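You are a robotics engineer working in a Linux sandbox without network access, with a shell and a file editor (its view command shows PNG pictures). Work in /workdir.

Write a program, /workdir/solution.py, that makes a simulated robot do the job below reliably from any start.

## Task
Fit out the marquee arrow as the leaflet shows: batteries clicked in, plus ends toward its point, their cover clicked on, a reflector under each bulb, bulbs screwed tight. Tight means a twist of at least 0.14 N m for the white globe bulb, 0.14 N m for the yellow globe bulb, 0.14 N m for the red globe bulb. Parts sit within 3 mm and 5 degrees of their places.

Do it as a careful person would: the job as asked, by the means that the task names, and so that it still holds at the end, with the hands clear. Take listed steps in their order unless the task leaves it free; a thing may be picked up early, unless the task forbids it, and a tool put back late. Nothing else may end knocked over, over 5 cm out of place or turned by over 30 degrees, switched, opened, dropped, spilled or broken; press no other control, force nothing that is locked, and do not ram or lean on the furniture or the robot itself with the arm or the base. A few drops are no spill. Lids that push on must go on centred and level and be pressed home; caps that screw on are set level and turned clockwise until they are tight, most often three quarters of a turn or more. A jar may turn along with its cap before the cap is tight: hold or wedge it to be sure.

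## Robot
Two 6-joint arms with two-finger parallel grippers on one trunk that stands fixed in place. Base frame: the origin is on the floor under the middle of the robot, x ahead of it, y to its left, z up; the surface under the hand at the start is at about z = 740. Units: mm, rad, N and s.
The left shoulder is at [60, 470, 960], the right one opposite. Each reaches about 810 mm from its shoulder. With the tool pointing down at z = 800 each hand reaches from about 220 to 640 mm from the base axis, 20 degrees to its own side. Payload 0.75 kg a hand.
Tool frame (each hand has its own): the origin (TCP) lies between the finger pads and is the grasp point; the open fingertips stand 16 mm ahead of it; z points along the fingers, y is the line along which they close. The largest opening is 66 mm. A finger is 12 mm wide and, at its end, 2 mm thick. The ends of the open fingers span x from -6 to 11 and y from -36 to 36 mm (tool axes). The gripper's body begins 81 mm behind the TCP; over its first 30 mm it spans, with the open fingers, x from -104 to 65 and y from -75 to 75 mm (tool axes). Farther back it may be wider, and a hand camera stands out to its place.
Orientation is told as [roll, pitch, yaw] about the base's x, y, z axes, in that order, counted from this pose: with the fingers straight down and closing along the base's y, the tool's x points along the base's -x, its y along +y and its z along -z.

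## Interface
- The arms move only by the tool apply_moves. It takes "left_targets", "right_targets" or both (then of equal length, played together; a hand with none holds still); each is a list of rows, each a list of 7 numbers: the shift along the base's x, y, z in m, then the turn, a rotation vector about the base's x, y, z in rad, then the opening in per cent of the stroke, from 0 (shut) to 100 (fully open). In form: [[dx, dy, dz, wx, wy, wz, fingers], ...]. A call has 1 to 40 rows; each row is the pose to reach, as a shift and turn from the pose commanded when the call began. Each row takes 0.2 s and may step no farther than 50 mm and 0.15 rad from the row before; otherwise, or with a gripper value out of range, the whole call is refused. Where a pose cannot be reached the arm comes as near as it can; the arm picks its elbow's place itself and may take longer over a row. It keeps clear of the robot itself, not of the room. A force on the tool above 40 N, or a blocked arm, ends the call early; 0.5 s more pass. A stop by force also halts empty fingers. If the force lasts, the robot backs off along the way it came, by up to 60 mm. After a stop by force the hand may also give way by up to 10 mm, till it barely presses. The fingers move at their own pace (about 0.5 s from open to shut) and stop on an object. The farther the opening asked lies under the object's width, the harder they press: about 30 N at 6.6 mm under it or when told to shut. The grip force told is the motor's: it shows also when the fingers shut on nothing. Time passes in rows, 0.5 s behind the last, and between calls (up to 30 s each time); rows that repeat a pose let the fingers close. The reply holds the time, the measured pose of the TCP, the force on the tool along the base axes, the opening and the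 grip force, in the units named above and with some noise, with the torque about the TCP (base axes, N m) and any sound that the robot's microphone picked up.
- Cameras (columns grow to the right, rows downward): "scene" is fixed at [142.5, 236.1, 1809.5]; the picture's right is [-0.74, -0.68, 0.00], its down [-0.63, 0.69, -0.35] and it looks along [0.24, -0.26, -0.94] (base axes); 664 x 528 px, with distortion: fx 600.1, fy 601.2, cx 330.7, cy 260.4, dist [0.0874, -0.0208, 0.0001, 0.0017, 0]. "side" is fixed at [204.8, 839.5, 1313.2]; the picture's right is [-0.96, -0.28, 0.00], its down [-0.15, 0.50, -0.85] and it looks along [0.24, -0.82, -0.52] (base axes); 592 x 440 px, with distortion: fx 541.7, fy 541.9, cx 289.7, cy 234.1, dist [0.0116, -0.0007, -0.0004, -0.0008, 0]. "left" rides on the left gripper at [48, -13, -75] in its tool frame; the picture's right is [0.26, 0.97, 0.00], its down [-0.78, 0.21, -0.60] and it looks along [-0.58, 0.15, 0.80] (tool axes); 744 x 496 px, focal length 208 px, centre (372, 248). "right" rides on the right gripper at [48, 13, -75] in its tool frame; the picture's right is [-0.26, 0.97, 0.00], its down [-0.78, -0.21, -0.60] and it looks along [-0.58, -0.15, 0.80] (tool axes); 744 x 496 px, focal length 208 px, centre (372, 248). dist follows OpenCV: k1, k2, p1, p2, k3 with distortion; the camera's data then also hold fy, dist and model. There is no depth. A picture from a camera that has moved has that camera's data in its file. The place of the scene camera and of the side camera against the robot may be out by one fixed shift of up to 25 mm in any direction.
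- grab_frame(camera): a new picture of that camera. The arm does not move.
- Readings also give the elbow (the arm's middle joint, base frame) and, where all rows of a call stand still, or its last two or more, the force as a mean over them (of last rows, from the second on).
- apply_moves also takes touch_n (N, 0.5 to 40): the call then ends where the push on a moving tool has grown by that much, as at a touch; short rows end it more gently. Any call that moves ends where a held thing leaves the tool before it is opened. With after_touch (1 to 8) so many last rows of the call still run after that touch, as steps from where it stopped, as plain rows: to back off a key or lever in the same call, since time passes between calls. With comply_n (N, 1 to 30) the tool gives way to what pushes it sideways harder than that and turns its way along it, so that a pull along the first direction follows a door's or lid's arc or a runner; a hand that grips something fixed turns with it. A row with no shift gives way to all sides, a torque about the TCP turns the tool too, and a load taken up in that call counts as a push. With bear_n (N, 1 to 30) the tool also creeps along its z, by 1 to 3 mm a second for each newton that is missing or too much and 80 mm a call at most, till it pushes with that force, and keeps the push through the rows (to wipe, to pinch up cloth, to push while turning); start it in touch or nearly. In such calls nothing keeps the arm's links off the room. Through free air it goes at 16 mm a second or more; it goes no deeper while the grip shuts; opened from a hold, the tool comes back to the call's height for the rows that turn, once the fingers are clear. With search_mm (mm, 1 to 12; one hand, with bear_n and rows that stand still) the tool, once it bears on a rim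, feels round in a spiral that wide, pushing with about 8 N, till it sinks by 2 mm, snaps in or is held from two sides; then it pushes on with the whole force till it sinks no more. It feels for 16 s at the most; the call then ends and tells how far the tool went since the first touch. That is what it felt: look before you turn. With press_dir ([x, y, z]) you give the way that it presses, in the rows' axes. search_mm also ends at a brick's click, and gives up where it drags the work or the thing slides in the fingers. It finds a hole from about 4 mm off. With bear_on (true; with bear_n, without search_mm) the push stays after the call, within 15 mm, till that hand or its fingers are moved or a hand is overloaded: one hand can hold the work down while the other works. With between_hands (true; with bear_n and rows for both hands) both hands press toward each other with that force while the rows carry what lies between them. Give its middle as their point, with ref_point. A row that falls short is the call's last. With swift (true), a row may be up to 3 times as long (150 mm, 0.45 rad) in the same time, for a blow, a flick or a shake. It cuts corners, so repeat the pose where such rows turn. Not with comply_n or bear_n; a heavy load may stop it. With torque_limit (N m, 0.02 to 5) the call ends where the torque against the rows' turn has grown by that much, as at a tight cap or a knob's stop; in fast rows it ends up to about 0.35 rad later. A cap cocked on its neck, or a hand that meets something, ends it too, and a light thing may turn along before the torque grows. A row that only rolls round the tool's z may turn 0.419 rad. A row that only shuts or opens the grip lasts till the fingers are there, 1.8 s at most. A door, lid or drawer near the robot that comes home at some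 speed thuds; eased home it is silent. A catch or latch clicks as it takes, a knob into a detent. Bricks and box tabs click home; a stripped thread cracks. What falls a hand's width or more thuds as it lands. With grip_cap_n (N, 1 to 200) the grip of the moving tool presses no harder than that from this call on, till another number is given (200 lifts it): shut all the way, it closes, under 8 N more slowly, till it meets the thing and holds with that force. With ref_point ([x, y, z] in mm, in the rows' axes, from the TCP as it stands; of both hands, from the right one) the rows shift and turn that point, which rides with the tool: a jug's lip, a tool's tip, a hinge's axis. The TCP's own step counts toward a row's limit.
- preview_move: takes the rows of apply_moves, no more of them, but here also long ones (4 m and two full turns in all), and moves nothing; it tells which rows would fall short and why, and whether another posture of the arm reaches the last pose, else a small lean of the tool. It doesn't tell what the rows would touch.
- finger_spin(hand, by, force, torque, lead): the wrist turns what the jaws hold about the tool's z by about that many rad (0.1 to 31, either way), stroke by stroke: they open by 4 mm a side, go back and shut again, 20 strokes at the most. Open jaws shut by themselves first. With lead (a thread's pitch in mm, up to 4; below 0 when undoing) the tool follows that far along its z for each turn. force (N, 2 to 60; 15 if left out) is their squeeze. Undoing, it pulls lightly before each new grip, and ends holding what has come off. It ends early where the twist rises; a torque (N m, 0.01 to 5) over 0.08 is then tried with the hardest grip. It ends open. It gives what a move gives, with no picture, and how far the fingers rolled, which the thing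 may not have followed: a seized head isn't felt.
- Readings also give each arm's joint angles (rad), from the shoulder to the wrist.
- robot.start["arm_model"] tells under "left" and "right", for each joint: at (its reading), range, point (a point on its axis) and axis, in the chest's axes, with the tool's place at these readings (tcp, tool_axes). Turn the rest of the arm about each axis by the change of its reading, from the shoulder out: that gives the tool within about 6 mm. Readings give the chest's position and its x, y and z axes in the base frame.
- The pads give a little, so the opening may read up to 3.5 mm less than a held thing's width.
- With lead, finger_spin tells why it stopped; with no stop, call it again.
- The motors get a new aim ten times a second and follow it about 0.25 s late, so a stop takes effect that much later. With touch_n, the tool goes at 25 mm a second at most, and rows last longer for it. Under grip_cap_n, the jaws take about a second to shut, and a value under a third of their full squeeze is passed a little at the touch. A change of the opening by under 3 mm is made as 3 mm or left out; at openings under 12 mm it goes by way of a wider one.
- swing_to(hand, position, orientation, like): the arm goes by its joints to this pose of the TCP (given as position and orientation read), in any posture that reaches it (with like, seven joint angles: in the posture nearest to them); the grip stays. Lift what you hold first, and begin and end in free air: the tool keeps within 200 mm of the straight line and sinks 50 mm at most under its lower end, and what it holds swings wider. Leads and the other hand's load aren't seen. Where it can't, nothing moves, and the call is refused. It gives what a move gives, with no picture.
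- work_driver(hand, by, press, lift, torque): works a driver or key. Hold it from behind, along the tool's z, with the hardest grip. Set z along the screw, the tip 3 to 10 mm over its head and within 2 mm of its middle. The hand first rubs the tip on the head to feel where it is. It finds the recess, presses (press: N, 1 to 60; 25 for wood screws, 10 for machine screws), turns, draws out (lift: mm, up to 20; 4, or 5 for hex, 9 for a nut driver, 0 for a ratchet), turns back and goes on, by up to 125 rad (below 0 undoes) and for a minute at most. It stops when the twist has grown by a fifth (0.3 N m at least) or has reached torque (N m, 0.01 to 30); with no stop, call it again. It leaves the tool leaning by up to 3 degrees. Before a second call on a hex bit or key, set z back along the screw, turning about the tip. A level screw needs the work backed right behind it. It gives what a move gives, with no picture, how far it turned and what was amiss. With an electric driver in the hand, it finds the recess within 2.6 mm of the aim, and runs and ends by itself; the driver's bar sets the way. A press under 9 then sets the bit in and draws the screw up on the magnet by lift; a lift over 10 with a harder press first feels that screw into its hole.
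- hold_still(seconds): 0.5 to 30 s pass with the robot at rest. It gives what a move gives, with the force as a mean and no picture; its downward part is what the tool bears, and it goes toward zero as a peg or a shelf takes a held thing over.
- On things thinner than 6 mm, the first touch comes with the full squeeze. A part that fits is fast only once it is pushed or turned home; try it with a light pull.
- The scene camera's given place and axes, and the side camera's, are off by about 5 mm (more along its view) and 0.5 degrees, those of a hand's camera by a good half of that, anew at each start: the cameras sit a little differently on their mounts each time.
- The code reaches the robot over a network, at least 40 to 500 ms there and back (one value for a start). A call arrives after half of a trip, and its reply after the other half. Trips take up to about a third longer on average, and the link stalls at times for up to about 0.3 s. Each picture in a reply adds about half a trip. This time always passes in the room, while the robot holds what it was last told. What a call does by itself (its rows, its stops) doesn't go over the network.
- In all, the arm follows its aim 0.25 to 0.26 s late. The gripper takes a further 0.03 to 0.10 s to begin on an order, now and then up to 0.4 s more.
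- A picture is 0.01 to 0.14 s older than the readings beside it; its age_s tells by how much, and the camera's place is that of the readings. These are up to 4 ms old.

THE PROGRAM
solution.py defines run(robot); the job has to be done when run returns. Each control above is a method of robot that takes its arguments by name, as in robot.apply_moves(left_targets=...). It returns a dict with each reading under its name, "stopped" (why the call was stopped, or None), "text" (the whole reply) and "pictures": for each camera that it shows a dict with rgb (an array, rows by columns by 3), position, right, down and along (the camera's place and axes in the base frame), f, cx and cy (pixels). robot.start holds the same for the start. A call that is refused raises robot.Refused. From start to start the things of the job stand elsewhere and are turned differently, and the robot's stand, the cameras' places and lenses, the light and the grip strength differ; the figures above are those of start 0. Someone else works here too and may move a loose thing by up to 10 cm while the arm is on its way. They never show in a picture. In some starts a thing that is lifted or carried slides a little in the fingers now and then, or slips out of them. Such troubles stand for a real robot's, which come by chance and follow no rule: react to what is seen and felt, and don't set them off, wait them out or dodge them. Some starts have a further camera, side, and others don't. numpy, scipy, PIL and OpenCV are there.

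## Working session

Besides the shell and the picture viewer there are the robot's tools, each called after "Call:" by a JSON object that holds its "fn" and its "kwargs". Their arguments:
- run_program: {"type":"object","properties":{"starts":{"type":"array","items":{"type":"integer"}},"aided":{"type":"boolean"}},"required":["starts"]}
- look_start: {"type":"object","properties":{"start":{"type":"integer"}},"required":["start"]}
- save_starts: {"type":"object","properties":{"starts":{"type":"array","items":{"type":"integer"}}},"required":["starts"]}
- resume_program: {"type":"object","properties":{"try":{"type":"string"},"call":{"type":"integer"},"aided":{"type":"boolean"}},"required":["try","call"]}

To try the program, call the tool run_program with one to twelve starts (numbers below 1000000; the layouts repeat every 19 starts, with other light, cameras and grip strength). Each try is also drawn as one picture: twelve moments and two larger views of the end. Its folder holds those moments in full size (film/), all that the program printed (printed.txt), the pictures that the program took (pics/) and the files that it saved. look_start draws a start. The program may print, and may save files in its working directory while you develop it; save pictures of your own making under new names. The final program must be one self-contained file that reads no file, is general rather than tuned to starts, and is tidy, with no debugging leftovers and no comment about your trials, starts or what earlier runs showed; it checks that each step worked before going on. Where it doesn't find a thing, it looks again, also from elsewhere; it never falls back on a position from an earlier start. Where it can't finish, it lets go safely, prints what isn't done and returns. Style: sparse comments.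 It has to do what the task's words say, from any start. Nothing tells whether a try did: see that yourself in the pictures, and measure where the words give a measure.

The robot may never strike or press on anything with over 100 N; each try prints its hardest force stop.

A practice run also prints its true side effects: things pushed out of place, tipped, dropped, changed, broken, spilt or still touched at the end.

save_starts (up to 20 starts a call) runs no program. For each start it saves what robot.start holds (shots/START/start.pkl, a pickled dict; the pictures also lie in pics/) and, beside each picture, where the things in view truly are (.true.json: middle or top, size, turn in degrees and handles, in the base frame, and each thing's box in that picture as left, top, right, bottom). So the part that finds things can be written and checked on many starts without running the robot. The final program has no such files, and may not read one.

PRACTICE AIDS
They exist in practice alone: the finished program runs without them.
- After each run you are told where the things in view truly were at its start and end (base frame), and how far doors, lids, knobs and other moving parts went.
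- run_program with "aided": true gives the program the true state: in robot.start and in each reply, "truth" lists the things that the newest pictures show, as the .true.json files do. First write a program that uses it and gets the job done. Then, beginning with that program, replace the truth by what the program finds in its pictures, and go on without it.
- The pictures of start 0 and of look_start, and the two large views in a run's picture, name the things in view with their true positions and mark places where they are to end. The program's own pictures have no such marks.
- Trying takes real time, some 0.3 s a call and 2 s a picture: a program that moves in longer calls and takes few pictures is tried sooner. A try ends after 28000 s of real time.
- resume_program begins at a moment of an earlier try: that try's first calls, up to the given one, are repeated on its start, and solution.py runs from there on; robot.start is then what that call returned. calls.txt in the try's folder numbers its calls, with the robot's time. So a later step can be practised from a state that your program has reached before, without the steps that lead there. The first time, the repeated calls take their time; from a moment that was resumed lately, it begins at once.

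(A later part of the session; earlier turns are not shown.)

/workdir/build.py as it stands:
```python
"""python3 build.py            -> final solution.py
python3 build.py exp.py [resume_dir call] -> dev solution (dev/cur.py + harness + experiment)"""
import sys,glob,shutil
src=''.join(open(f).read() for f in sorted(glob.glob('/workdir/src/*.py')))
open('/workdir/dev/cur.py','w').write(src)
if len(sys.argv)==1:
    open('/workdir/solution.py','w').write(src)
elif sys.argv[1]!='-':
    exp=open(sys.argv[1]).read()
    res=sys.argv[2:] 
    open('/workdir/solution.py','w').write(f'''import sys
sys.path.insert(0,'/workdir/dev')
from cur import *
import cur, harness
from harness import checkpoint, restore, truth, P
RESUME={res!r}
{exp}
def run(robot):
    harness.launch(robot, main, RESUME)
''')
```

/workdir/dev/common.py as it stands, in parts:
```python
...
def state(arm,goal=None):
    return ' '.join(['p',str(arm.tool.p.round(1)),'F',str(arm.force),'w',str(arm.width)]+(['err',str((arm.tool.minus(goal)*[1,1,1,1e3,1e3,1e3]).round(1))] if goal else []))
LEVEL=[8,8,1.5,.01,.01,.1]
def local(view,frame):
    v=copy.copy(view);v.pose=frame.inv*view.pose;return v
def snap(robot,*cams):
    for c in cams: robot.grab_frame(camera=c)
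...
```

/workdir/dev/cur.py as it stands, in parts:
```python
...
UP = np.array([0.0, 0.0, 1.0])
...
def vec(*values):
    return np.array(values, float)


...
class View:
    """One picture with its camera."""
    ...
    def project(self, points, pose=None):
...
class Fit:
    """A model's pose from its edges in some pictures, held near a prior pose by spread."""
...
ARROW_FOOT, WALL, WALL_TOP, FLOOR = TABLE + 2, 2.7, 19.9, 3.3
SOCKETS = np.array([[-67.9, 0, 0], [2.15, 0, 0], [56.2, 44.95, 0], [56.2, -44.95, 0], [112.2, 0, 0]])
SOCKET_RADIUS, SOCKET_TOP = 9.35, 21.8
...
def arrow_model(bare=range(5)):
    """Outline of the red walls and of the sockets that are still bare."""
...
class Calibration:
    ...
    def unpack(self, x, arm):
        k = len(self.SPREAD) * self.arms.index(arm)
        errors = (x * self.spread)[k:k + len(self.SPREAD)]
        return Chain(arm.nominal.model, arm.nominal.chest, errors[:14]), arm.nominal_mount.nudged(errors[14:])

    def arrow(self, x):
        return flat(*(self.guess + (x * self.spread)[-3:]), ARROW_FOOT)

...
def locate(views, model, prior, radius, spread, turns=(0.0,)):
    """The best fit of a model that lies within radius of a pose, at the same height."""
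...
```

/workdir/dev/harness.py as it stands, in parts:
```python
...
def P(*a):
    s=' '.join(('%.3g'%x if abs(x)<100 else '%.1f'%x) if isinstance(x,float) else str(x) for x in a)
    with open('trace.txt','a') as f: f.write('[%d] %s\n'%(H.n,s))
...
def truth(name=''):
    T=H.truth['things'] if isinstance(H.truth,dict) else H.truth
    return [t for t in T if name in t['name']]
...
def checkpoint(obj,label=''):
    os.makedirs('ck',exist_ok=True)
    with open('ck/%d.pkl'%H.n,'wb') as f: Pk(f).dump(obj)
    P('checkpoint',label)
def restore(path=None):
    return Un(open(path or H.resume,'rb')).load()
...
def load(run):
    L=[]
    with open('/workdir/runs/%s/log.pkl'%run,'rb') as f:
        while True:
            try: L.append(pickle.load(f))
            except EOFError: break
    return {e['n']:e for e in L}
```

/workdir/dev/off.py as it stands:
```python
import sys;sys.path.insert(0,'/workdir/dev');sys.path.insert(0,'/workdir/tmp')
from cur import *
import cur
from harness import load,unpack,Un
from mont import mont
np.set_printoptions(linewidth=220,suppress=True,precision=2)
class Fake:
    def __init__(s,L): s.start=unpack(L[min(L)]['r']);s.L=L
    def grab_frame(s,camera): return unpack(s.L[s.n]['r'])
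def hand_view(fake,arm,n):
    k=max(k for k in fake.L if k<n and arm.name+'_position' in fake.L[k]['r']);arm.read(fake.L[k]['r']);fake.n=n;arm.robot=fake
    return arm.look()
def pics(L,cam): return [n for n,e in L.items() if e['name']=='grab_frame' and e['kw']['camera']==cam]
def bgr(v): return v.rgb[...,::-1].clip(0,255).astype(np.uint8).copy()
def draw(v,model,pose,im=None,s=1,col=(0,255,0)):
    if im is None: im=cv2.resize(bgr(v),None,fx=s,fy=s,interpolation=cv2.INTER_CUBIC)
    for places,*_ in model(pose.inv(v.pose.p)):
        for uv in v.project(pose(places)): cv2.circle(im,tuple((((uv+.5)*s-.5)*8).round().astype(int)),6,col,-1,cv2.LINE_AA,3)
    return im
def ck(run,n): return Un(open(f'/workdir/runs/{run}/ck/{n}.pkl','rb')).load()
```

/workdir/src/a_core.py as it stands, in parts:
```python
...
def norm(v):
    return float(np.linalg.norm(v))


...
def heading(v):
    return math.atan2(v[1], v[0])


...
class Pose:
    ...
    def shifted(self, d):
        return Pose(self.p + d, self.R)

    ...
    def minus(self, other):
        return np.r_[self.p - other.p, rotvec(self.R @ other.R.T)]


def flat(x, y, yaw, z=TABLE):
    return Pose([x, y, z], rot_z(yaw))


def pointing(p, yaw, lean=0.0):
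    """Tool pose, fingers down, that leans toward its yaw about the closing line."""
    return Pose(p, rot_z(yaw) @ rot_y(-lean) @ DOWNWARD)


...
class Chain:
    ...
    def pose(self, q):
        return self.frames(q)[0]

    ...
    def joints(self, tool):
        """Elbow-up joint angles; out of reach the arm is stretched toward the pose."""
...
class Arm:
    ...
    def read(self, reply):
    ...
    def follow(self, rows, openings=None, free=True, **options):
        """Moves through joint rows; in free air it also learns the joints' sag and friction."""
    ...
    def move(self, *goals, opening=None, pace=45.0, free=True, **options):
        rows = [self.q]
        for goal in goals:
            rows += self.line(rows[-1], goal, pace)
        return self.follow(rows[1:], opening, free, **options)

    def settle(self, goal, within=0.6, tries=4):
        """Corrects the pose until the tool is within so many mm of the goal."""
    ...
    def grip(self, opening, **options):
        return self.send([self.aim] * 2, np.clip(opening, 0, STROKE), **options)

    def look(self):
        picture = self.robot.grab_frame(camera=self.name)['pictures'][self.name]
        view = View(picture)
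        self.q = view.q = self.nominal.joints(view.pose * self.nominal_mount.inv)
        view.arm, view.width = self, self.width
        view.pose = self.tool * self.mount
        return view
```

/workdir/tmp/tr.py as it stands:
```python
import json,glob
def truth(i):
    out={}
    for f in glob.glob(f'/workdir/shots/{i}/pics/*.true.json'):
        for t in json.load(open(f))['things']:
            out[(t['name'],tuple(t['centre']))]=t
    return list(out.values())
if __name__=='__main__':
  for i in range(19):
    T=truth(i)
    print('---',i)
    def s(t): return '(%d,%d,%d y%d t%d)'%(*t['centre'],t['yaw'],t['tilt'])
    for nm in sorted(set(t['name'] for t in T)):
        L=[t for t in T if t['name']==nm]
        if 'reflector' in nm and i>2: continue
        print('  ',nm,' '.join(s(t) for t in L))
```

```bash
cd /workdir; cat dev/e4.py dev/e3.py dev/e5.py; cat tmp/lay.py; ./py tmp/lay.py | head -120; ls runs shots/4 shots/4/*
```

```text
exec(open('/workdir/dev/common.py').read())
def main(robot):
    arms,cal=restore();L,R=arms
    A=cal.arrow(cal.x);A.p[2]=740  # old frame: table at 738
    R.move(pointing([470,-80,830],1.57,0.5))
    R.move(pointing([423,-75,800],1.57,0.3))
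    for (y,sg,slot,yaw) in ((244,-1,0,-1.57),(314,1,1,1.57),(384,-1,-1,-1.57)):
        L.move(pointing([290,y,850],yaw));L.move(pointing([290,y,795],yaw),opening=36)
        f=locate([L.look()],battery_model,Pose([290,y,749.4],turn_onto(UP,vec(0,sg,0))),10,LEVEL,(-.06,0,.06));B=f.pose;P('bat',B.p,B.R[:,2],f.score)
        G=pointing(B.p+UP*13.5,heading(B.R[:,2]));L.move(G.shifted(UP*10));L.move(G,pace=10);L.settle(G);P('at',state(L,G))
        L.grip(0);P('grip',state(L,G),L.reply['left_grasp_force']);H=L.tool.inv*B
        L.move(G.shifted(UP*40));v=L.look();f=Fit([local(v,L.tool)],battery_model,H,[2,.5,2,.05,.05,.05],(4,3,2));P('held',H.p,f.pose.p,f.pose.R[:,2],f.score);H=f.pose
        goal=A(HOLDER+[0,slot*SLOT_PITCH,13])
        def tool(dz):
            R0=pointing([0,0,0],A.yaw).R;R0=turn_onto(R0@H.R[:,2],A.R[:,0])@R0
            return Pose(goal+UP*dz-R0@H.p,R0)
        L.move(tool(50));L.move(tool(24));v=L.look();f=Fit([v],arrow_model(),A,[3,3,.5,.003,.003,.02],(4,3,2));P('arrow',f.pose.minus(A),f.score)
        A=flat(*f.pose.p[:2],f.pose.yaw);goal=A(HOLDER+[0,slot*SLOT_PITCH,13])
        L.move(tool(18),pace=10);L.settle(tool(18),.4,6);P('over',state(L,tool(0)));R.look()
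        for dz in(15,12,9,6,3,0): L.move(tool(dz),free=False);P('dz',dz,state(L,tool(0)))
        R.look();L.look()
        for k in range(5): push(L,-UP*5,2);P('push',5*k+5,state(L,tool(0)))
        R.look();push(L,UP*25);P('eased',state(L,tool(0)))
        L.grip(18);P('open',state(L,tool(0)));L.move(tool(45));L.look();P(truth('green'))
        checkpoint((arms,cal))
exec(open('/workdir/dev/common.py').read())
def main(robot):
    arms,cal=restore();L,R=arms
    off=vec(10,0,0)
    def around(arm,p,zs,label,yaws=(-1.0,0,1.0),lean=0.25):
        az=heading(p-arm.chain.base.p)
        for y in yaws:
            for z in zs:
                T=pointing([p[0],p[1],z],az+y,lean);T=T.shifted(-rot_z(az+y)[:,0]*12)
                if not arm.reaches(T): P('no reach',label);continue
                arm.move(T);arm.look();P(label,arm.name,T.p)
    R.move(R.tool.shifted(UP*50))
    around(R,vec(317,-327,0)+off,[800],'cover',(-1.4,-.5,.4,1.3))
    R.move(R.tool.shifted(UP*50))
    around(R,vec(388,-315,0)+off,[845],'bulb up',(-.5,.8),0.5)
    around(R,vec(550,-263,0)+off,[825],'bulb lying',(-1.2,-.4,.4,1.2))
    around(R,vec(627,-331,0)+off,[830],'bulb lying2',(-.6,.6),0.45)
    around(R,vec(478,-280,0)+off,[825],'rack',(-.6,.6),0.2)
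    R.move(R.tool.shifted(UP*80));park(R)
    L.move(pointing([280,314,860],-0.6))
    around(L,vec(280,314,0)+off,[790],'battery',(-1.2,-.3,.6,1.4))
    around(L,vec(365,236,0)+off,[795],'reflector',(-.8,0.6),0.1)
    around(L,vec(365,236,0)+off,[805],'reflector',(0,),0.6)
    around(L,cal.arrow(cal.x)(HOLDER),[800],'holder',(-1.6,-.8,0,.8,1.6),0.1)
    around(L,cal.arrow(cal.x)(SOCKETS[0]),[800],'socket',(0,),0.)
exec(open('/workdir/dev/common.py').read())
def main(robot):
    arms=L,R=[Arm(robot,h) for h in('left','right')]
    t=truth('arrow')[0]
    cal=Calibration(arms,flat(*t['centre'][:2],np.radians(t['yaw'])))
    park(R);calibrate(L,cal);L.move(L.tool.shifted(UP*80));park(L);calibrate(R,cal)
    A=cal.arrow(cal.x);P('arrow',A.p,np.degrees(A.yaw),t['centre']);P((cal.x*cal.spread*1000).round())
    checkpoint((arms,cal))
    rng=np.random.default_rng(0)
    E={}
    def rec(k,G): E.setdefault(k,[]).append(R.tool.minus(G)*[1,1,1,1e3,1e3,1e3])
    for k in range(14):
        G=pointing(vec(400,-150,830)+rng.uniform(-50,50,3)*[1,1,.2],0.8+rng.uniform(-1,1),rng.uniform(0,.3))
        R.move(G.shifted(UP*30));rec('far',G.shifted(UP*30))
        R.move(G.shifted(UP*10),pace=20);rec('down20',G.shifted(UP*10))
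        R.move(G,pace=10);rec('down10',G)
        R.move(G,pace=10);rec('again',G)
        R.move(G,pace=10);rec('again2',G)
        G=G.shifted(-UP*3);R.move(G,pace=10);rec('down3',G)
        q=R.chain.joints(G);d=vec(7,12,9,0,0,0)*1e-3
        R.follow([q-3*d]*2);R.follow([q-2*d,q-d]);R.follow([q-d/2,q,q]);rec('diag',G)
    for k,e in E.items(): e=np.array(e);P(k,'mean',e.mean(0),'sd',e.std(0))
    P(R.bias*1e3,R.play*1e3,L.bias*1e3,L.play*1e3)
import sys;sys.path.insert(0,'/workdir/tmp')
from tr import truth
import numpy as np
for i in range(19):
    T=truth(i)
    def s(t): return '(%d,%d,%d y%d t%d)'%(*t['centre'],t['yaw'],t['tilt'])
    def s2(t): return '(%d,%d)'%tuple(t['centre'][:2])
    A=[t for t in T if 'arrow' in t['name']][0]
    print(i,'A',s(A),'C',[s(t) for t in T if 'cover' in t['name']],'bat',' '.join(s2(t)+'y%d'%t['yaw'] for t in T if t['name']=='green battery'))
    print('   R',' '.join(s2(t) for t in T if 'reflector' in t['name']),' B',' '.join(t['name'][0]+(s2(t) if t['centre'][2]==775 else s(t)) for t in T if 'globe' in t['name']))
0 A (523,-23,752 y-95 t0) C ['(401,-355,754 y-90 t0)'] bat (372,386)y-90 (372,316)y90 (373,246)y-90
   R (457,395) (457,317) (458,239) (573,343) (587,251)  B w(488,-395) w(690,-273,755 y143 t69) y(578,-429) y(488,-315) r(578,-355)
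1 A (446,20,752 y-93 t0) C ['(301,-305,754 y-90 t0)'] bat (278,435)y-90 (278,365)y90 (278,295)y-90
   R (363,443) (363,365) (363,287) (482,427) (458,323) (388,365)  B w(388,-345) w(478,-231) y(478,-379) y(388,-265) r(543,-223,755 y168 t69)
2 A (457,23,752 y-178 t0) C ['(359,-311,754 y-117 t0)'] bat (335,398)y-90 (335,328)y90 (335,258)y-90
   R (420,405) (420,327) (420,249) (515,369) (559,291)  B w(447,-393) w(572,-274,773 y-58 t0) y(538,-425) y(446,-313) r(536,-351)
3 A (463,-20,752 y-90 t0) C ['(350,-353,754 y-89 t0)'] bat (355,429)y-100 (342,360)y80 (330,291)y-100
   R (440,422) (426,345) (413,269) (527,370) (512,288) (451,341)  B w(437,-391) w(649,-268,755 y-109 t69) y(528,-424) y(436,-311) r(527,-350)
4 A (413,-20,752 y-90 t0) C ['(317,-327,754 y-80 t0)'] bat (281,384)y-90 (280,314)y90 (280,244)y-90
   R (366,392) (365,314) (365,236) (498,343) (460,271)  B w(388,-395) w(550,-263,755 y94 t69) y(478,-429) y(388,-315) r(627,-331,762 y160 t112)
5 A (418,-21,752 y-89 t0) C ['(338,-360,754 y-87 t0)'] bat (278,385)y-90 (278,315)y90 (278,245)y-90
   R (363,393) (363,315) (363,237) (497,364) (491,253) (388,315)  B w(427,-395) w(345,-291,759 y-74 t69) y(519,-423) y(422,-315) r(515,-349)
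6 A (514,31,752 y-92 t0) C ['(366,-306,754 y-92 t0)'] bat (326,474)y-84 (333,404)y96 (340,334)y-84
   R (410,490) (417,412) (425,335) (508,463) (516,380) (442,415)  B w(451,-349) w(622,-233,766 y-10 t156) y(539,-386) y(454,-269) r(487,-204,776 y74 t1)
7 A (431,21,752 y-88 t0) C ['(285,-270,754 y168 t0)'] bat (285,448)y-92 (283,378)y88 (281,308)y-92
   R (370,454) (368,376) (366,298) (498,404) (465,320) (393,375)  B w(383,-345) w(648,-305,755 y91 t69) y(473,-379) y(383,-265) r(555,-215,755 y69 t69)
8 A (448,-83,752 y-166 t0) C ['(375,-371,754 y37 t0)'] bat (335,315)y-86 (340,245)y94 (345,176)y-86
   R (419,329) (425,251) (430,173) (548,322) (564,199) (450,253)  B w(461,-449) w(537,-325) y(554,-472) y(451,-369) r(625,-283,755 y-1 t69)
9 A (532,-72,752 y87 t0) C ['(411,-401,754 y-91 t0)'] bat (390,341)y-92 (387,271)y88 (385,201)y-92
   R (475,347) (472,269) (470,191) (569,308) (588,201)  B w(497,-442) w(651,-500,755 y166 t69) y(586,-478) y(498,-362) r(588,-404)
10 A (575,41,752 y-91 t0) C ['(463,-307,754 y-90 t0)'] bat (428,435)y-90 (428,365)y90 (428,295)y-90
   R (513,443) (513,365) (513,287) (608,407) (608,323) (538,365)  B w(538,-345) w(523,-165,766 y90 t156) y(628,-379) y(538,-265) r(628,-305)
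11 A (492,47,752 y180 t0) C ['(403,-309,754 y-89 t0)'] bat (388,405)y-88 (391,335)y92 (394,265)y-88
   R (473,416) (476,338) (479,260) (569,384) (611,280)  B w(491,-348) w(464,-154,755 y-100 t69) y(581,-380) y(489,-268) r(425,-225,759 y-8 t69)
12 A (462,35,752 y-94 t0) C ['(351,-305,754 y-90 t0)'] bat (335,469)y-91 (334,399)y89 (333,329)y-91
   R (421,476) (419,398) (418,320) (515,439) (514,355) (444,398)  B w(438,-345) w(636,-259,755 y15 t69) y(528,-379) y(438,-265) r(528,-305)
13 A (527,-133,752 y-90 t0) C ['(399,-459,754 y-91 t0)'] bat (386,292)y-90 (386,222)y90 (387,152)y-90
   R (471,300) (471,222) (472,144) (566,264) (604,181)  B w(485,-500) w(681,-369,755 y163 t69) y(575,-535) y(486,-420) r(576,-461)
14 A (454,-16,752 y-169 t0) C ['(353,-253,754 y49 t0)'] bat (342,425)y-96 (334,355)y84 (326,285)y-96
   R (427,423) (419,346) (410,268) (546,371) (508,293) (443,343)  B w(449,-349) w(532,-229) y(541,-377) y(444,-269) r(601,-189,755 y79 t69)
15 A (508,11,752 y172 t0) C ['(401,-305,754 y-90 t0)'] bat (389,411)y-88 (391,341)y92 (393,271)y-88
   R (474,422) (476,344) (478,266) (570,388) (572,304)  B w(488,-345) w(727,-312,755 y176 t69) y(578,-379) y(488,-265) r(448,-208,766 y-117 t112)
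16 A (472,77,752 y-85 t0) C ['(366,-213,754 y-91 t0)'] bat (336,489)y-89 (337,419)y91 (338,349)y-89
   R (421,498) (422,420) (423,342) (516,463) (517,379)  B w(438,-295) w(528,-181) y(528,-329) y(438,-215) r(688,-272,755 y-170 t69)
17 A (429,44,752 y-90 t0) C ['(325,-304,754 y-86 t0)'] bat (290,458)y-93 (286,388)y87 (283,318)y-93
   R (375,462) (371,384) (367,306) (468,421) (464,337) (396,383)  B w(415,-338) w(362,-289,766 y-8 t112) y(507,-367) y(411,-259) r(537,-273,773 y-113 t0)
18 A (453,-77,752 y-91 t0) C ['(308,-358,754 y-48 t0)'] bat (290,378)y-96 (283,309)y84 (275,239)y-96
   R (376,377) (367,300) (359,222) (467,293) (485,216)  B w(388,-445) w(560,-434,755 y-75 t69) y(478,-479) y(388,-365) r(478,-405)
shots/4/start.pkl

runs:
002_start0
003_start0
003_start13
004_start10
004_start4
005_start4
006_start4
007_start4
008_start4
009_start1
009_start4

shots/4:
pics
start.pkl

shots/4/pics:
000_left.json
000_left.png
000_left.true.json
000_right.json
000_right.png
000_right.true.json
000_scene.json
000_scene.png
000_scene.true.json
000_side.json
000_side.png
000_side.true.json
```

View /workdir/start0/pics/000_scene.png

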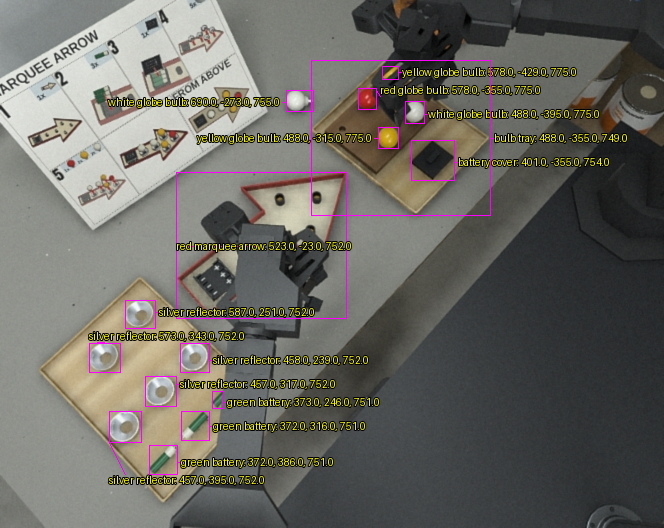

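```bash
cd /workdir; cat > dev/e6.py <<'E'
exec(open('/workdir/dev/common.py').read())
def main(robot):
    arms,cal=restore();L,R=arms
    A=cal.arrow(cal.x)
    p=vec(397.5,-315,784);az=heading(p-R.chain.base.p)
    R.move(R.tool.shifted(UP*50),pointing(p+UP*80,az),pointing(p+UP*42,az))
    f=locate([R.look()],bulb_model,Pose(p),10,LEVEL);P('bulb',f.pose.p,f.score,truth('yellow'))
    G=pointing(f.pose.p,az);R.move(G.shifted(UP*10),opening=54);R.move(G,pace=10);R.settle(G)
    f=locate([R.look()],bulb_model,Pose(f.pose.p),3,[2,2,2,.01,.01,.1]);P('bulb close',f.pose.p,f.score,state(R,G))
    R.grip(0,grip_cap_n=15);P('grip',state(R,G),R.reply['right_grasp_force'])
    H=R.tool.inv*Pose(f.pose.p)
    R.move(G.shifted(UP*70));v=R.look();P('lifted',state(R),truth('yellow'));snap(robot,'side')
    f=Fit([local(v,R.tool)],bulb_model,H,[2,.5,2,.1,.1,.1],(4,3,2));P('held',H.p,f.pose.p,f.pose.R[:,2],f.score,f.doubt);H=f.pose
    goal=A(SOCKETS[4]+UP*(SOCKET_TOP+38));az=heading(goal-R.chain.base.p)
    tool=lambda dz:pointing(goal+UP*dz-pointing([0,0,0],az).R@H.p,az)
    R.move(tool(50));R.move(tool(15));v=R.look();f=Fit([v],arrow_model(),A,[3,3,.5,.003,.003,.02],(4,3,2));P('arrow',f.pose.minus(A),f.score)
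    A=flat(*f.pose.p[:2],f.pose.yaw,ARROW_FOOT);goal=A(SOCKETS[4]+UP*(SOCKET_TOP+38))
    L.move(pointing([400,40,800],-1.57,0.6))
    R.move(tool(5),pace=10);R.settle(tool(5),.4,6);P('over',state(R,tool(0)));L.look()
    checkpoint((arms,cal,A,H,goal,az))
    for dz in(2,0,-2,-4,-6,-8,-10,-12,-14): R.move(tool(dz),free=False);P('dz',dz,state(R,tool(0)))
    L.look();R.look();P(truth('yellow'))
    checkpoint((arms,cal,A,H,goal,az))
    for k in range(4):
        R.read(robot.finger_spin(hand='right',by=6.3,force=10,torque=0.2,lead=2.0));P('spin',state(R,tool(0)),R.torque);L.look();P(truth('yellow'),truth('arrow'))
        checkpoint((arms,cal,A,H,goal,az))
E
python3 build.py dev/e6.py 009_start4 27
```

```text
(no output)
```

Call:
{"fn": "resume_program", "kwargs": {"try": "009_start4", "call": 27, "aided": true}}

```text
start 4: the program ran to its end; ended at 423 s after 44 calls; force stops 0; side effects: al bulb3 is still touched; picture: runs/010_start4/film.png
truly, at the start (base frame, mm): red marquee arrow middle [413.0, -20.0, 752.0], turned -90.0 degrees; silver reflector middle [366.0, 392.0, 752.0], turned 90.0 degrees; silver reflector middle [365.0, 314.0, 752.0], turned 90.0 degrees; silver reflector middle [365.0, 236.0, 752.0], turned 90.0 degrees; silver reflector middle [498.0, 343.0, 752.0], turned -150.0 degrees; silver reflector middle [460.0, 271.0, 752.0], turned 90.0 degrees; green battery middle [281.0, 384.0, 751.0], turned -90.0 degrees; green battery middle [280.0, 314.0, 751.0], turned 90.0 degrees; green battery middle [280.0, 244.0, 751.0], turned -90.0 degrees; battery cover middle [317.0, -327.0, 754.0], turned -80.0 degrees; white globe bulb middle [388.0, -395.0, 775.0], turned 90.0 degrees; white globe bulb middle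 [550.0, -263.0, 755.0], turned 94.0 degrees; yellow globe bulb middle [478.0, -429.0, 775.0], turned 90.0 degrees; yellow globe bulb middle [388.0, -315.0, 775.0], turned 90.0 degrees; red globe bulb middle [627.0, -331.0, 762.0], turned 160.0 degrees; bulb tray middle [388.0, -355.0, 749.0], turned -90.0 degrees
truly, at the end (base frame, mm): red marquee arrow middle [415.0, -22.0, 752.0], turned -89.0 degrees; silver reflector middle [366.0, 392.0, 752.0], turned 90.0 degrees; silver reflector middle [365.0, 314.0, 752.0], turned 90.0 degrees; silver reflector middle [365.0, 236.0, 752.0], turned 90.0 degrees; silver reflector middle [498.0, 343.0, 752.0], turned -150.0 degrees; silver reflector middle [460.0, 271.0, 752.0], turned 90.0 degrees; green battery middle [281.0, 384.0, 751.0], turned -90.0 degrees; green battery middle [280.0, 314.0, 751.0], turned 90.0 degrees; green battery middle [280.0, 244.0, 751.0], turned -90.0 degrees; battery cover middle [317.0, -327.0, 754.0], turned -80.0 degrees; white globe bulb middle [388.0, -395.0, 775.0], turned 90.0 degrees; white globe bulb middle [550.0, -263.0, 755.0], turned 94.0 degrees; yellow globe bulb middle [478.0, -429.0, 775.0], turned 90.0 degrees; yellow globe bulb middle [419.0, -135.0, 782.0], turned -176.0 degrees; red globe bulb middle [627.0, -331.0, 762.0], turned 160.0 degrees; bulb tray middle [388.0, -355.0, 749.0], turned -90.0 degrees
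```

```bash
cd /workdir; cat runs/010_start4/trace.txt | sed "s/'box': \[[^]]*\]//g; s/'size': \[[^]]*\]//g" | cut -c1-420
```

```text
[29] bulb [ 398.96 -314.58  783.9 ] 1 [{'name': 'yellow globe bulb', 'centre': [478.0, -429.0, 775.0], , 'yaw': 90.0, 'tilt': 0, 'foot_top_z': [746.0, 804.0]}, {'name': 'yellow globe bulb', 'centre': [388.0, -315.0, 775.0], , 'yaw': 90.0, 'tilt': 0, 'foot_top_z': [746.0, 804.0]}]
[36] bulb close [ 398.61 -314.47  783.82] 0.833 p [ 400.  -314.1  786.8] F [ 0.7  0.9 -4.7] w 54.1 err [ 1.1  0.5  2.9  2.8 -5.6  3.5]
[37] grip p [ 402.1 -314.1  787. ] F [ 0.9 -0.6 -1. ] w 36.6 err [  3.2   0.5   3.1   6.2 -10.6   0.8] 15.6
[39] lifted p [ 399.8 -313.8  853. ] F [-0.1 -0.6 -3.3] w 36.6 [{'name': 'yellow globe bulb', 'centre': [478.0, -429.0, 775.0], , 'yaw': 90.0, 'tilt': 0, 'foot_top_z': [746.0, 804.0]}, {'name': 'yellow globe bulb', 'centre': [387.0, -315.0, 841.0], , 'yaw': 90.0, 'tilt': 1, 'foot_top_z': [812.0, 870.0]}]
[40] held [3.39 1.08 3.17] [2.34 0.4  3.06] [-0.01  0.   -1.  ] 0.739 [0.23 0.23 0.4  0.1  0.1  0.1 ]
[43] arrow [ 0.31  0.34 -0.33  0.   -0.    0.  ] 0.714
[51] over p [ 424.5 -130.2  810.4] F [-6.6 -6.7  1.5] w 36.6 err [-0.5  0.3  5.5 -1.4  1.6  1.6]
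[52] checkpoint 
[53] dz 2 p [ 424.9 -130.9  807.1] F [2.3 2.1 1.8] w 36.6 err [-0.  -0.4  2.3  3.1 -7.1  0.6]
[54] dz 0 p [ 424.8 -131.1  806. ] F [-5.6 -4.1  2.3] w 36.6 err [-0.2 -0.6  1.1  4.2 -2.8 -1.6]
[55] dz -2 p [ 425.2 -131.6  804.3] F [-4.7 -4.   1.2] w 36.6 err [ 0.2 -1.1 -0.6  0.1 -4.4  0.7]
[56] dz -4 p [ 425.2 -130.3  802.5] F [-5.7 -6.   0.6] w 36.6 err [ 0.2  0.1 -2.3  2.7 -1.4  0.5]
[57] dz -6 p [ 425.7 -129.9  800.4] F [-5.6 -6.5  2. ] w 36.6 err [ 0.7  0.6 -4.5  1.6 -2.8 -1.2]
[58] dz -8 p [ 424.5 -129.6  797.7] F [1.7 0.7 1.7] w 36.6 err [-0.5  0.9 -7.2  4.3 -2.6  3.1]
[59] dz -10 p [ 425.7 -129.8  797.1] F [-3.9 -1.1  1.9] w 36.6 err [ 0.7  0.7 -7.8  3.7 -6.7 -2.7]
[60] dz -12 p [ 426.1 -129.9  796.3] F [-1.7 -0.3  1.9] w 36.6 err [ 1.1  0.6 -8.6  6.9 -5.9 -0.7]
[61] dz -14 p [ 425.9 -129.4  793.4] F [-4.  -3.8  2.7] w 36.6 err [  0.9   1.1 -11.5   6.4  -6.5  -0.4]
[63] [{'name': 'yellow globe bulb', 'centre': [478.0, -429.0, 775.0], , 'yaw': 90.0, 'tilt': 0, 'foot_top_z': [746.0, 804.0]}, {'name': 'yellow globe bulb', 'centre': [414.0, -132.0, 781.0], , 'yaw': 108.0, 'tilt': 0, 'foot_top_z': [752.0, 810.0]}]
[63] checkpoint 
[64] stopped: the twist at the wrist rose to the torque asked for
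[64]   > fingers rolled: 4.084
[64]   > strokes: 6
[64] spin p [ 430.5 -132.2  777.4] F [ 2.1  0.7 -0.3] w 65.5 err [    5.5    -1.7   -27.5     9.4    16.4 -3102.2] [-0.03  0.12  0.3 ]
[65] [{'name': 'yellow globe bulb', 'centre': [478.0, -429.0, 775.0], , 'yaw': 90.0, 'tilt': 0, 'foot_top_z': [746.0, 804.0]}, {'name': 'yellow globe bulb', 'centre': [413.0, -132.0, 781.0], , 'yaw': -126.0, 'tilt': 0, 'foot_top_z': [752.0, 810.0]}] [{'name': 'red marquee arrow', 'centre': [413.0, -20.0, 752.0], , 'yaw': -90.0, 'tilt': 0, 'foot_top_z': [740.0, 765.0]}]
[65] checkpoint 
[66] stopped: the twist at the wrist rose to the torque asked for
[66]   > fingers rolled: 0.017
[66]   > strokes: 3
[66] spin p [ 428.8 -131.9  776.1] F [1.  0.2 1.1] w 66.0 err [    3.8    -1.4   -28.8    -6.1    19.6 -3107.8] [-0.01  0.02  0.42]
[67] [{'name': 'yellow globe bulb', 'centre': [478.0, -429.0, 775.0], , 'yaw': 90.0, 'tilt': 0, 'foot_top_z': [746.0, 804.0]}, {'name': 'yellow globe bulb', 'centre': [414.0, -132.0, 781.0], , 'yaw': -123.0, 'tilt': 0, 'foot_top_z': [752.0, 810.0]}] [{'name': 'red marquee arrow', 'centre': [414.0, -20.0, 752.0], , 'yaw': -90.0, 'tilt': 0, 'foot_top_z': [740.0, 765.0]}]
[67] checkpoint 
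[68]   > fingers rolled: 0.017
[68]   > strokes: 2
[68] spin p [ 429.6 -132.   766.3] F [0.9 0.5 1.4] w 66.0 err [    4.6    -1.5   -38.6   -22.     12.9 -1911.5] [0.   0.07 0.  ]
[69] [{'name': 'yellow globe bulb', 'centre': [478.0, -429.0, 775.0], , 'yaw': 90.0, 'tilt': 0, 'foot_top_z': [746.0, 804.0]}, {'name': 'yellow globe bulb', 'centre': [414.0, -133.0, 781.0], , 'yaw': -126.0, 'tilt': 0, 'foot_top_z': [752.0, 810.0]}] [{'name': 'red marquee arrow', 'centre': [414.0, -21.0, 752.0], , 'yaw': -90.0, 'tilt': 0, 'foot_top_z': [740.0, 765.0]}]
[69] checkpoint 
[70] stopped: the arm has no room for the strokes
[70]   > fingers rolled: 0.89
[70]   > strokes: 4
[70] spin p [ 435.6 -128.8  778. ] F [1.5 1.4 0.1] w 33.1 err [   10.7     1.7   -26.9   -26.4    21.7 -3112.7] [-0.09  0.    0.  ]
[71] [{'name': 'yellow globe bulb', 'centre': [478.0, -429.0, 775.0], , 'yaw': 90.0, 'tilt': 0, 'foot_top_z': [746.0, 804.0]}, {'name': 'yellow globe bulb', 'centre': [418.0, -135.0, 782.0], , 'yaw': -176.0, 'tilt': 5, 'foot_top_z': [750.0, 813.0]}] [{'name': 'red marquee arrow', 'centre': [415.0, -22.0, 752.0], , 'yaw': -89.0, 'tilt': 0, 'foot_top_z': [740.0, 765.0]}]
[71] checkpoint 
[71] end; real 288 s cpu 2 s
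```

```bash
cd /workdir; cat tmp/mont.py; cat runs/010_start4/calls.txt | tail -12 | cut -c1-200; cat > tmp/a.py <<'E'
from off import *
L=load('010_start4')
print(L[64]['r']['text']);print(L[68]['r']['text'])
ims=[]
for n in (52,62,65,67,69,71):
    p=unpack(L[n]['r'])['pictures']['left'];v=View(p)
    uv=v.project(vec(420,-130,780)).astype(int);print(uv)
    im=bgr(v)[max(0,uv[1]-50):uv[1]+50,uv[0]-60:uv[0]+60];ims.append(cv2.resize(im,None,fx=3.5,fy=3.5,interpolation=cv2.INTER_CUBIC))
cv2.imwrite('tmp/m.png',np.vstack([np.hstack(ims[:3]),np.hstack(ims[3:])]))
E
PYTHONPATH=$PYTHONPATH:/workdir/dev ./py tmp/a.py; cat py
```

```text
import cv2,sys,numpy as np
def mont(files,out,cols=2,scale=1.0,crop=None,label=True):
    ims=[]
    for f in files:
        im=cv2.imread(f) if isinstance(f,str) else f
        if crop: im=im[crop[1]:crop[3],crop[0]:crop[2]]
        if scale!=1: im=cv2.resize(im,None,fx=scale,fy=scale,interpolation=cv2.INTER_CUBIC if scale>1 else cv2.INTER_AREA)
        im=im.copy()
        if label and isinstance(f,str): cv2.putText(im,f.split('/')[-1][:-4],(4,14),0,0.5,(0,255,255),1)
        ims.append(im)
    h=max(i.shape[0] for i in ims);w=max(i.shape[1] for i in ims)
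    ims=[np.pad(i,((0,h-i.shape[0]),(0,w-i.shape[1]),(0,0))) for i in ims]
    while len(ims)%cols: ims.append(np.zeros_like(ims[0]))
    cv2.imwrite(out,np.vstack([np.hstack(ims[k:k+cols]) for k in range(0,len(ims),cols)]))
if __name__=='__main__':
    import argparse
    a=argparse.ArgumentParser();a.add_argument('f',nargs='+');a.add_argument('-c',type=int,default=2);a.add_argument('-s',type=float,default=1);a.add_argument('-r',default=None);a.add_argument('-o',default='/workdir/tmp/a.png')
    a=a.parse_args()
    mont(a.f,a.o,a.c,a.s,[int(x) for x in a.r.split(',')] if a.r else None)
60 100.4 s apply_moves
61 101.6 s apply_moves
62 101.8 s grab_frame
63 102.2 s grab_frame
64 194.5 s finger_spin
65 194.7 s grab_frame
66 271.9 s finger_spin
67 272.1 s grab_frame
68 336.5 s finger_spin
69 336.8 s grab_frame
70 422.3 s finger_spin
71 422.5 s grab_frame
time_s: 194.5
left_position: [390.8, 45.4, 793.8]
left_orientation: [-0.044, -0.574, -1.557]
left_wrist_force: [0.0, -0.2, -0.4]
left_mean force: [-0.2, 0.17, -0.12]
left_torque: [-0.03, 0.01, -0.01]
left_width: 66.0
left_grasp_force: 0.0
left_joint angles: [0.752, 0.679, 0.0, 1.599, 0.794, 0.632, -1.419]
left_elbow: [231.1, 310.0, 1156.0]
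right_position: [423.4, -141.1, 778.6]
right_orientation: [-0.045, -0.04, -2.283]
right_wrist_force: [2.1, 0.7, -0.3]
right_mean force: [1.57, 0.77, 0.09]
right_torque: [-0.03, 0.12, 0.3]
right_width: 65.5
right_grasp_force: 0.1
right_joint angles: [0.719, 0.744, 0.0, 1.4, 0.045, 1.044, 2.979]
right_elbow: [246.1, -307.0, 1140.1]
chest position: [0.0, 0.0, 960.1]
chest axes: [[1.0, 0.0, 0.0], [0.0, 1.0, 0.0], [0.0, 0.0, 1.0]]
fingers rolled: 4.084
strokes: 6
stopped: the twist at the wrist rose to the torque asked for
time_s: 336.5
left_position: [390.6, 45.3, 793.6]
left_orientation: [-0.044, -0.574, -1.557]
left_wrist_force: [-0.5, 1.1, -0.5]
left_mean force: [0.03, 0.01, 0.1]
left_torque: [0.0, 0.03, 0.0]
left_width: 66.0
left_grasp_force: 0.1
left_joint angles: [0.752, 0.679, 0.0, 1.599, 0.794, 0.632, -1.419]
left_elbow: [231.1, 310.0, 1156.0]
right_position: [422.5, -140.7, 767.9]
right_orientation: [-0.084, 0.03, -1.094]
right_wrist_force: [0.9, 0.5, 1.4]
right_mean force: [0.84, 0.52, 1.36]
right_torque: [0.0, 0.07, 0.0]
right_width: 66.0
right_grasp_force: 0.1
right_joint angles: [0.717, 0.78, 0.0, 1.37, 0.056, 1.065, 1.78]
right_elbow: [251.0, -303.0, 1131.1]
chest position: [0.0, 0.0, 960.1]
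chest axes: [[1.0, 0.0, 0.0], [0.0, 1.0, 0.0], [0.0, 0.0, 1.0]]
fingers rolled: 0.017
strokes: 2
[364 283]
[365 283]
[366 285]
[367 285]
[367 285]
[367 285]
#!/bin/bash
PYTHONPATH=/workdir/dev:/workdir/tmp:$PYTHONPATH exec python3 "$@"
```

View /workdir/tmp/m.png

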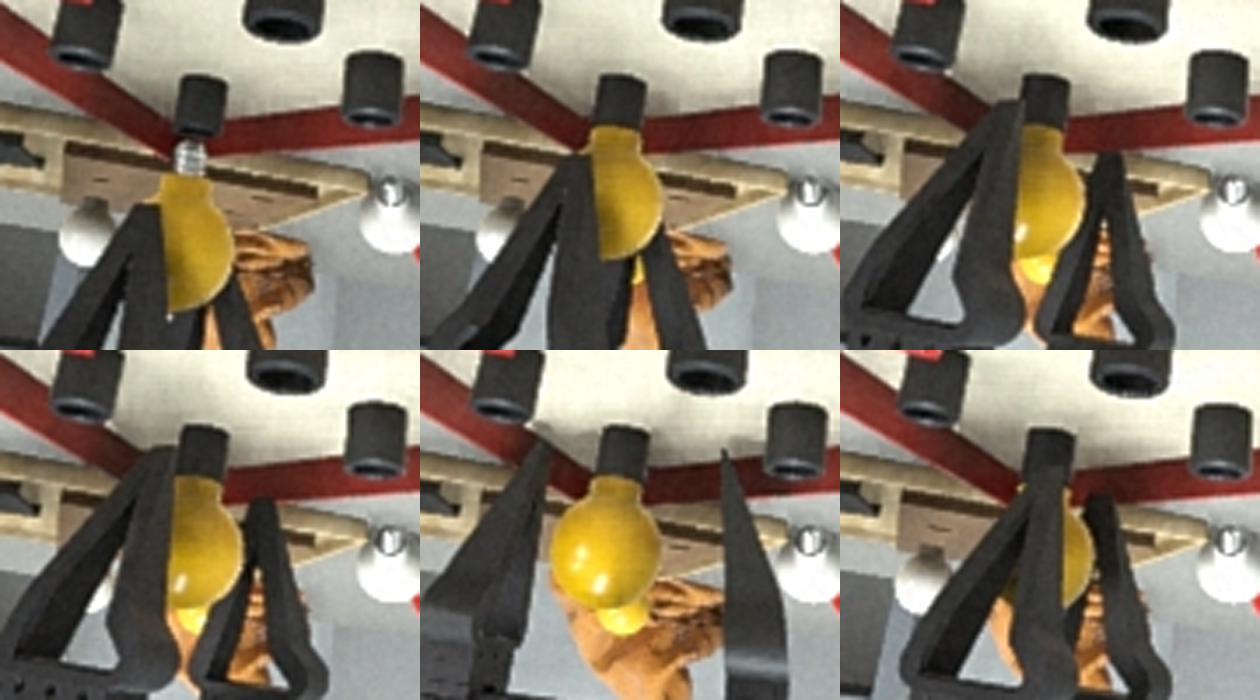

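```bash
cd /workdir; cat >> dev/common.py <<'E'
def tb(name,near=None):
    T=truth(name)
    if near is not None: T=sorted(T,key=lambda t:norm(np.array(t['centre'][:2])-near[:2]))[:1]
    return ' | '.join('%s y%g t%g z%s'%(t['centre'],t['yaw'],t['tilt'],t['foot_top_z']) for t in T)
E
cat > dev/e7.py <<'E'
exec(open('/workdir/dev/common.py').read())
def main(robot):
    arms,cal,A,H,goal,az=restore();L,R=arms
    P(R.chain.limits[5],R.q)
    C=goal+UP*(-12.5)
    def tool(a,dz=0): return pointing(C+UP*dz-pointing([0,0,0],az-a).R@H.p,az-a)
    def show(l,a): R.look();P(l,'%.2f'%a,state(R,tool(a)),'T',R.torque,'q5 %.3f'%R.q[5],tb('yellow',goal),'A',tb('arrow'))
    R.grip(50);R.move(tool(-2.2));R.settle(tool(-2.2));show('back',-2.2)
    R.grip(0,grip_cap_n=15);show('grip',-2.2)
    a=-2.2
    for k in range(14):
        rows=[R.chain.joints(tool(a+d,-1.5)) for d in np.linspace(0,.35,5)[1:]];a+=.35
        s=R.follow(rows,free=False,torque_limit=0.2);show('turn',a)
        if s: break
    checkpoint((arms,cal,A,H,goal,az))
    T=R.tool
    R.move(T.shifted(UP*5),free=False);show('pull',a)
    R.move(T.shifted(UP*10),free=False);show('pull',a);L.look()
    R.move(T,free=False);show('down',a)
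E
python3 build.py dev/e7.py 010_start4 63
```

```text
(no output)
```

Call:
{"fn": "resume_program", "kwargs": {"try": "010_start4", "call": 63, "aided": true}}

```text
start 4: the program ran to its end; ended at 150 s after 44 calls; force stops 0; side effects: al bulb3 is still touched; picture: runs/011_start4/film.png
truly, at the start (base frame, mm): red marquee arrow middle [413.0, -20.0, 752.0], turned -90.0 degrees; silver reflector middle [366.0, 392.0, 752.0], turned 90.0 degrees; silver reflector middle [365.0, 314.0, 752.0], turned 90.0 degrees; silver reflector middle [365.0, 236.0, 752.0], turned 90.0 degrees; silver reflector middle [498.0, 343.0, 752.0], turned -150.0 degrees; silver reflector middle [460.0, 271.0, 752.0], turned 90.0 degrees; green battery middle [281.0, 384.0, 751.0], turned -90.0 degrees; green battery middle [280.0, 314.0, 751.0], turned 90.0 degrees; green battery middle [280.0, 244.0, 751.0], turned -90.0 degrees; battery cover middle [317.0, -327.0, 754.0], turned -80.0 degrees; white globe bulb middle [388.0, -395.0, 775.0], turned 90.0 degrees; white globe bulb middle [550.0, -263.0, 755.0], turned 94.0 degrees; yellow globe bulb middle [478.0, -429.0, 775.0], turned 90.0 degrees; yellow globe bulb middle [388.0, -315.0, 775.0], turned 90.0 degrees; red globe bulb middle [627.0, -331.0, 762.0], turned 160.0 degrees; bulb tray middle [388.0, -355.0, 749.0], turned -90.0 degrees
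truly, at the end (base frame, mm): red marquee arrow middle [413.0, -20.0, 752.0], turned -90.0 degrees; silver reflector middle [366.0, 392.0, 752.0], turned 90.0 degrees; silver reflector middle [365.0, 314.0, 752.0], turned 90.0 degrees; silver reflector middle [365.0, 236.0, 752.0], turned 90.0 degrees; silver reflector middle [498.0, 343.0, 752.0], turned -150.0 degrees; silver reflector middle [460.0, 271.0, 752.0], turned 90.0 degrees; green battery middle [281.0, 384.0, 751.0], turned -90.0 degrees; green battery middle [280.0, 314.0, 751.0], turned 90.0 degrees; green battery middle [280.0, 244.0, 751.0], turned -90.0 degrees; battery cover middle [317.0, -327.0, 754.0], turned -80.0 degrees; white globe bulb middle [388.0, -395.0, 775.0], turned 90.0 degrees; white globe bulb middle [550.0, -263.0, 755.0], turned 94.0 degrees; yellow globe bulb middle [478.0, -429.0, 775.0], turned 90.0 degrees; yellow globe bulb middle [411.0, -132.0, 783.0], turned -173.0 degrees; red globe bulb middle [627.0, -331.0, 762.0], turned 160.0 degrees; bulb tray middle [388.0, -355.0, 749.0], turned -90.0 degrees
```

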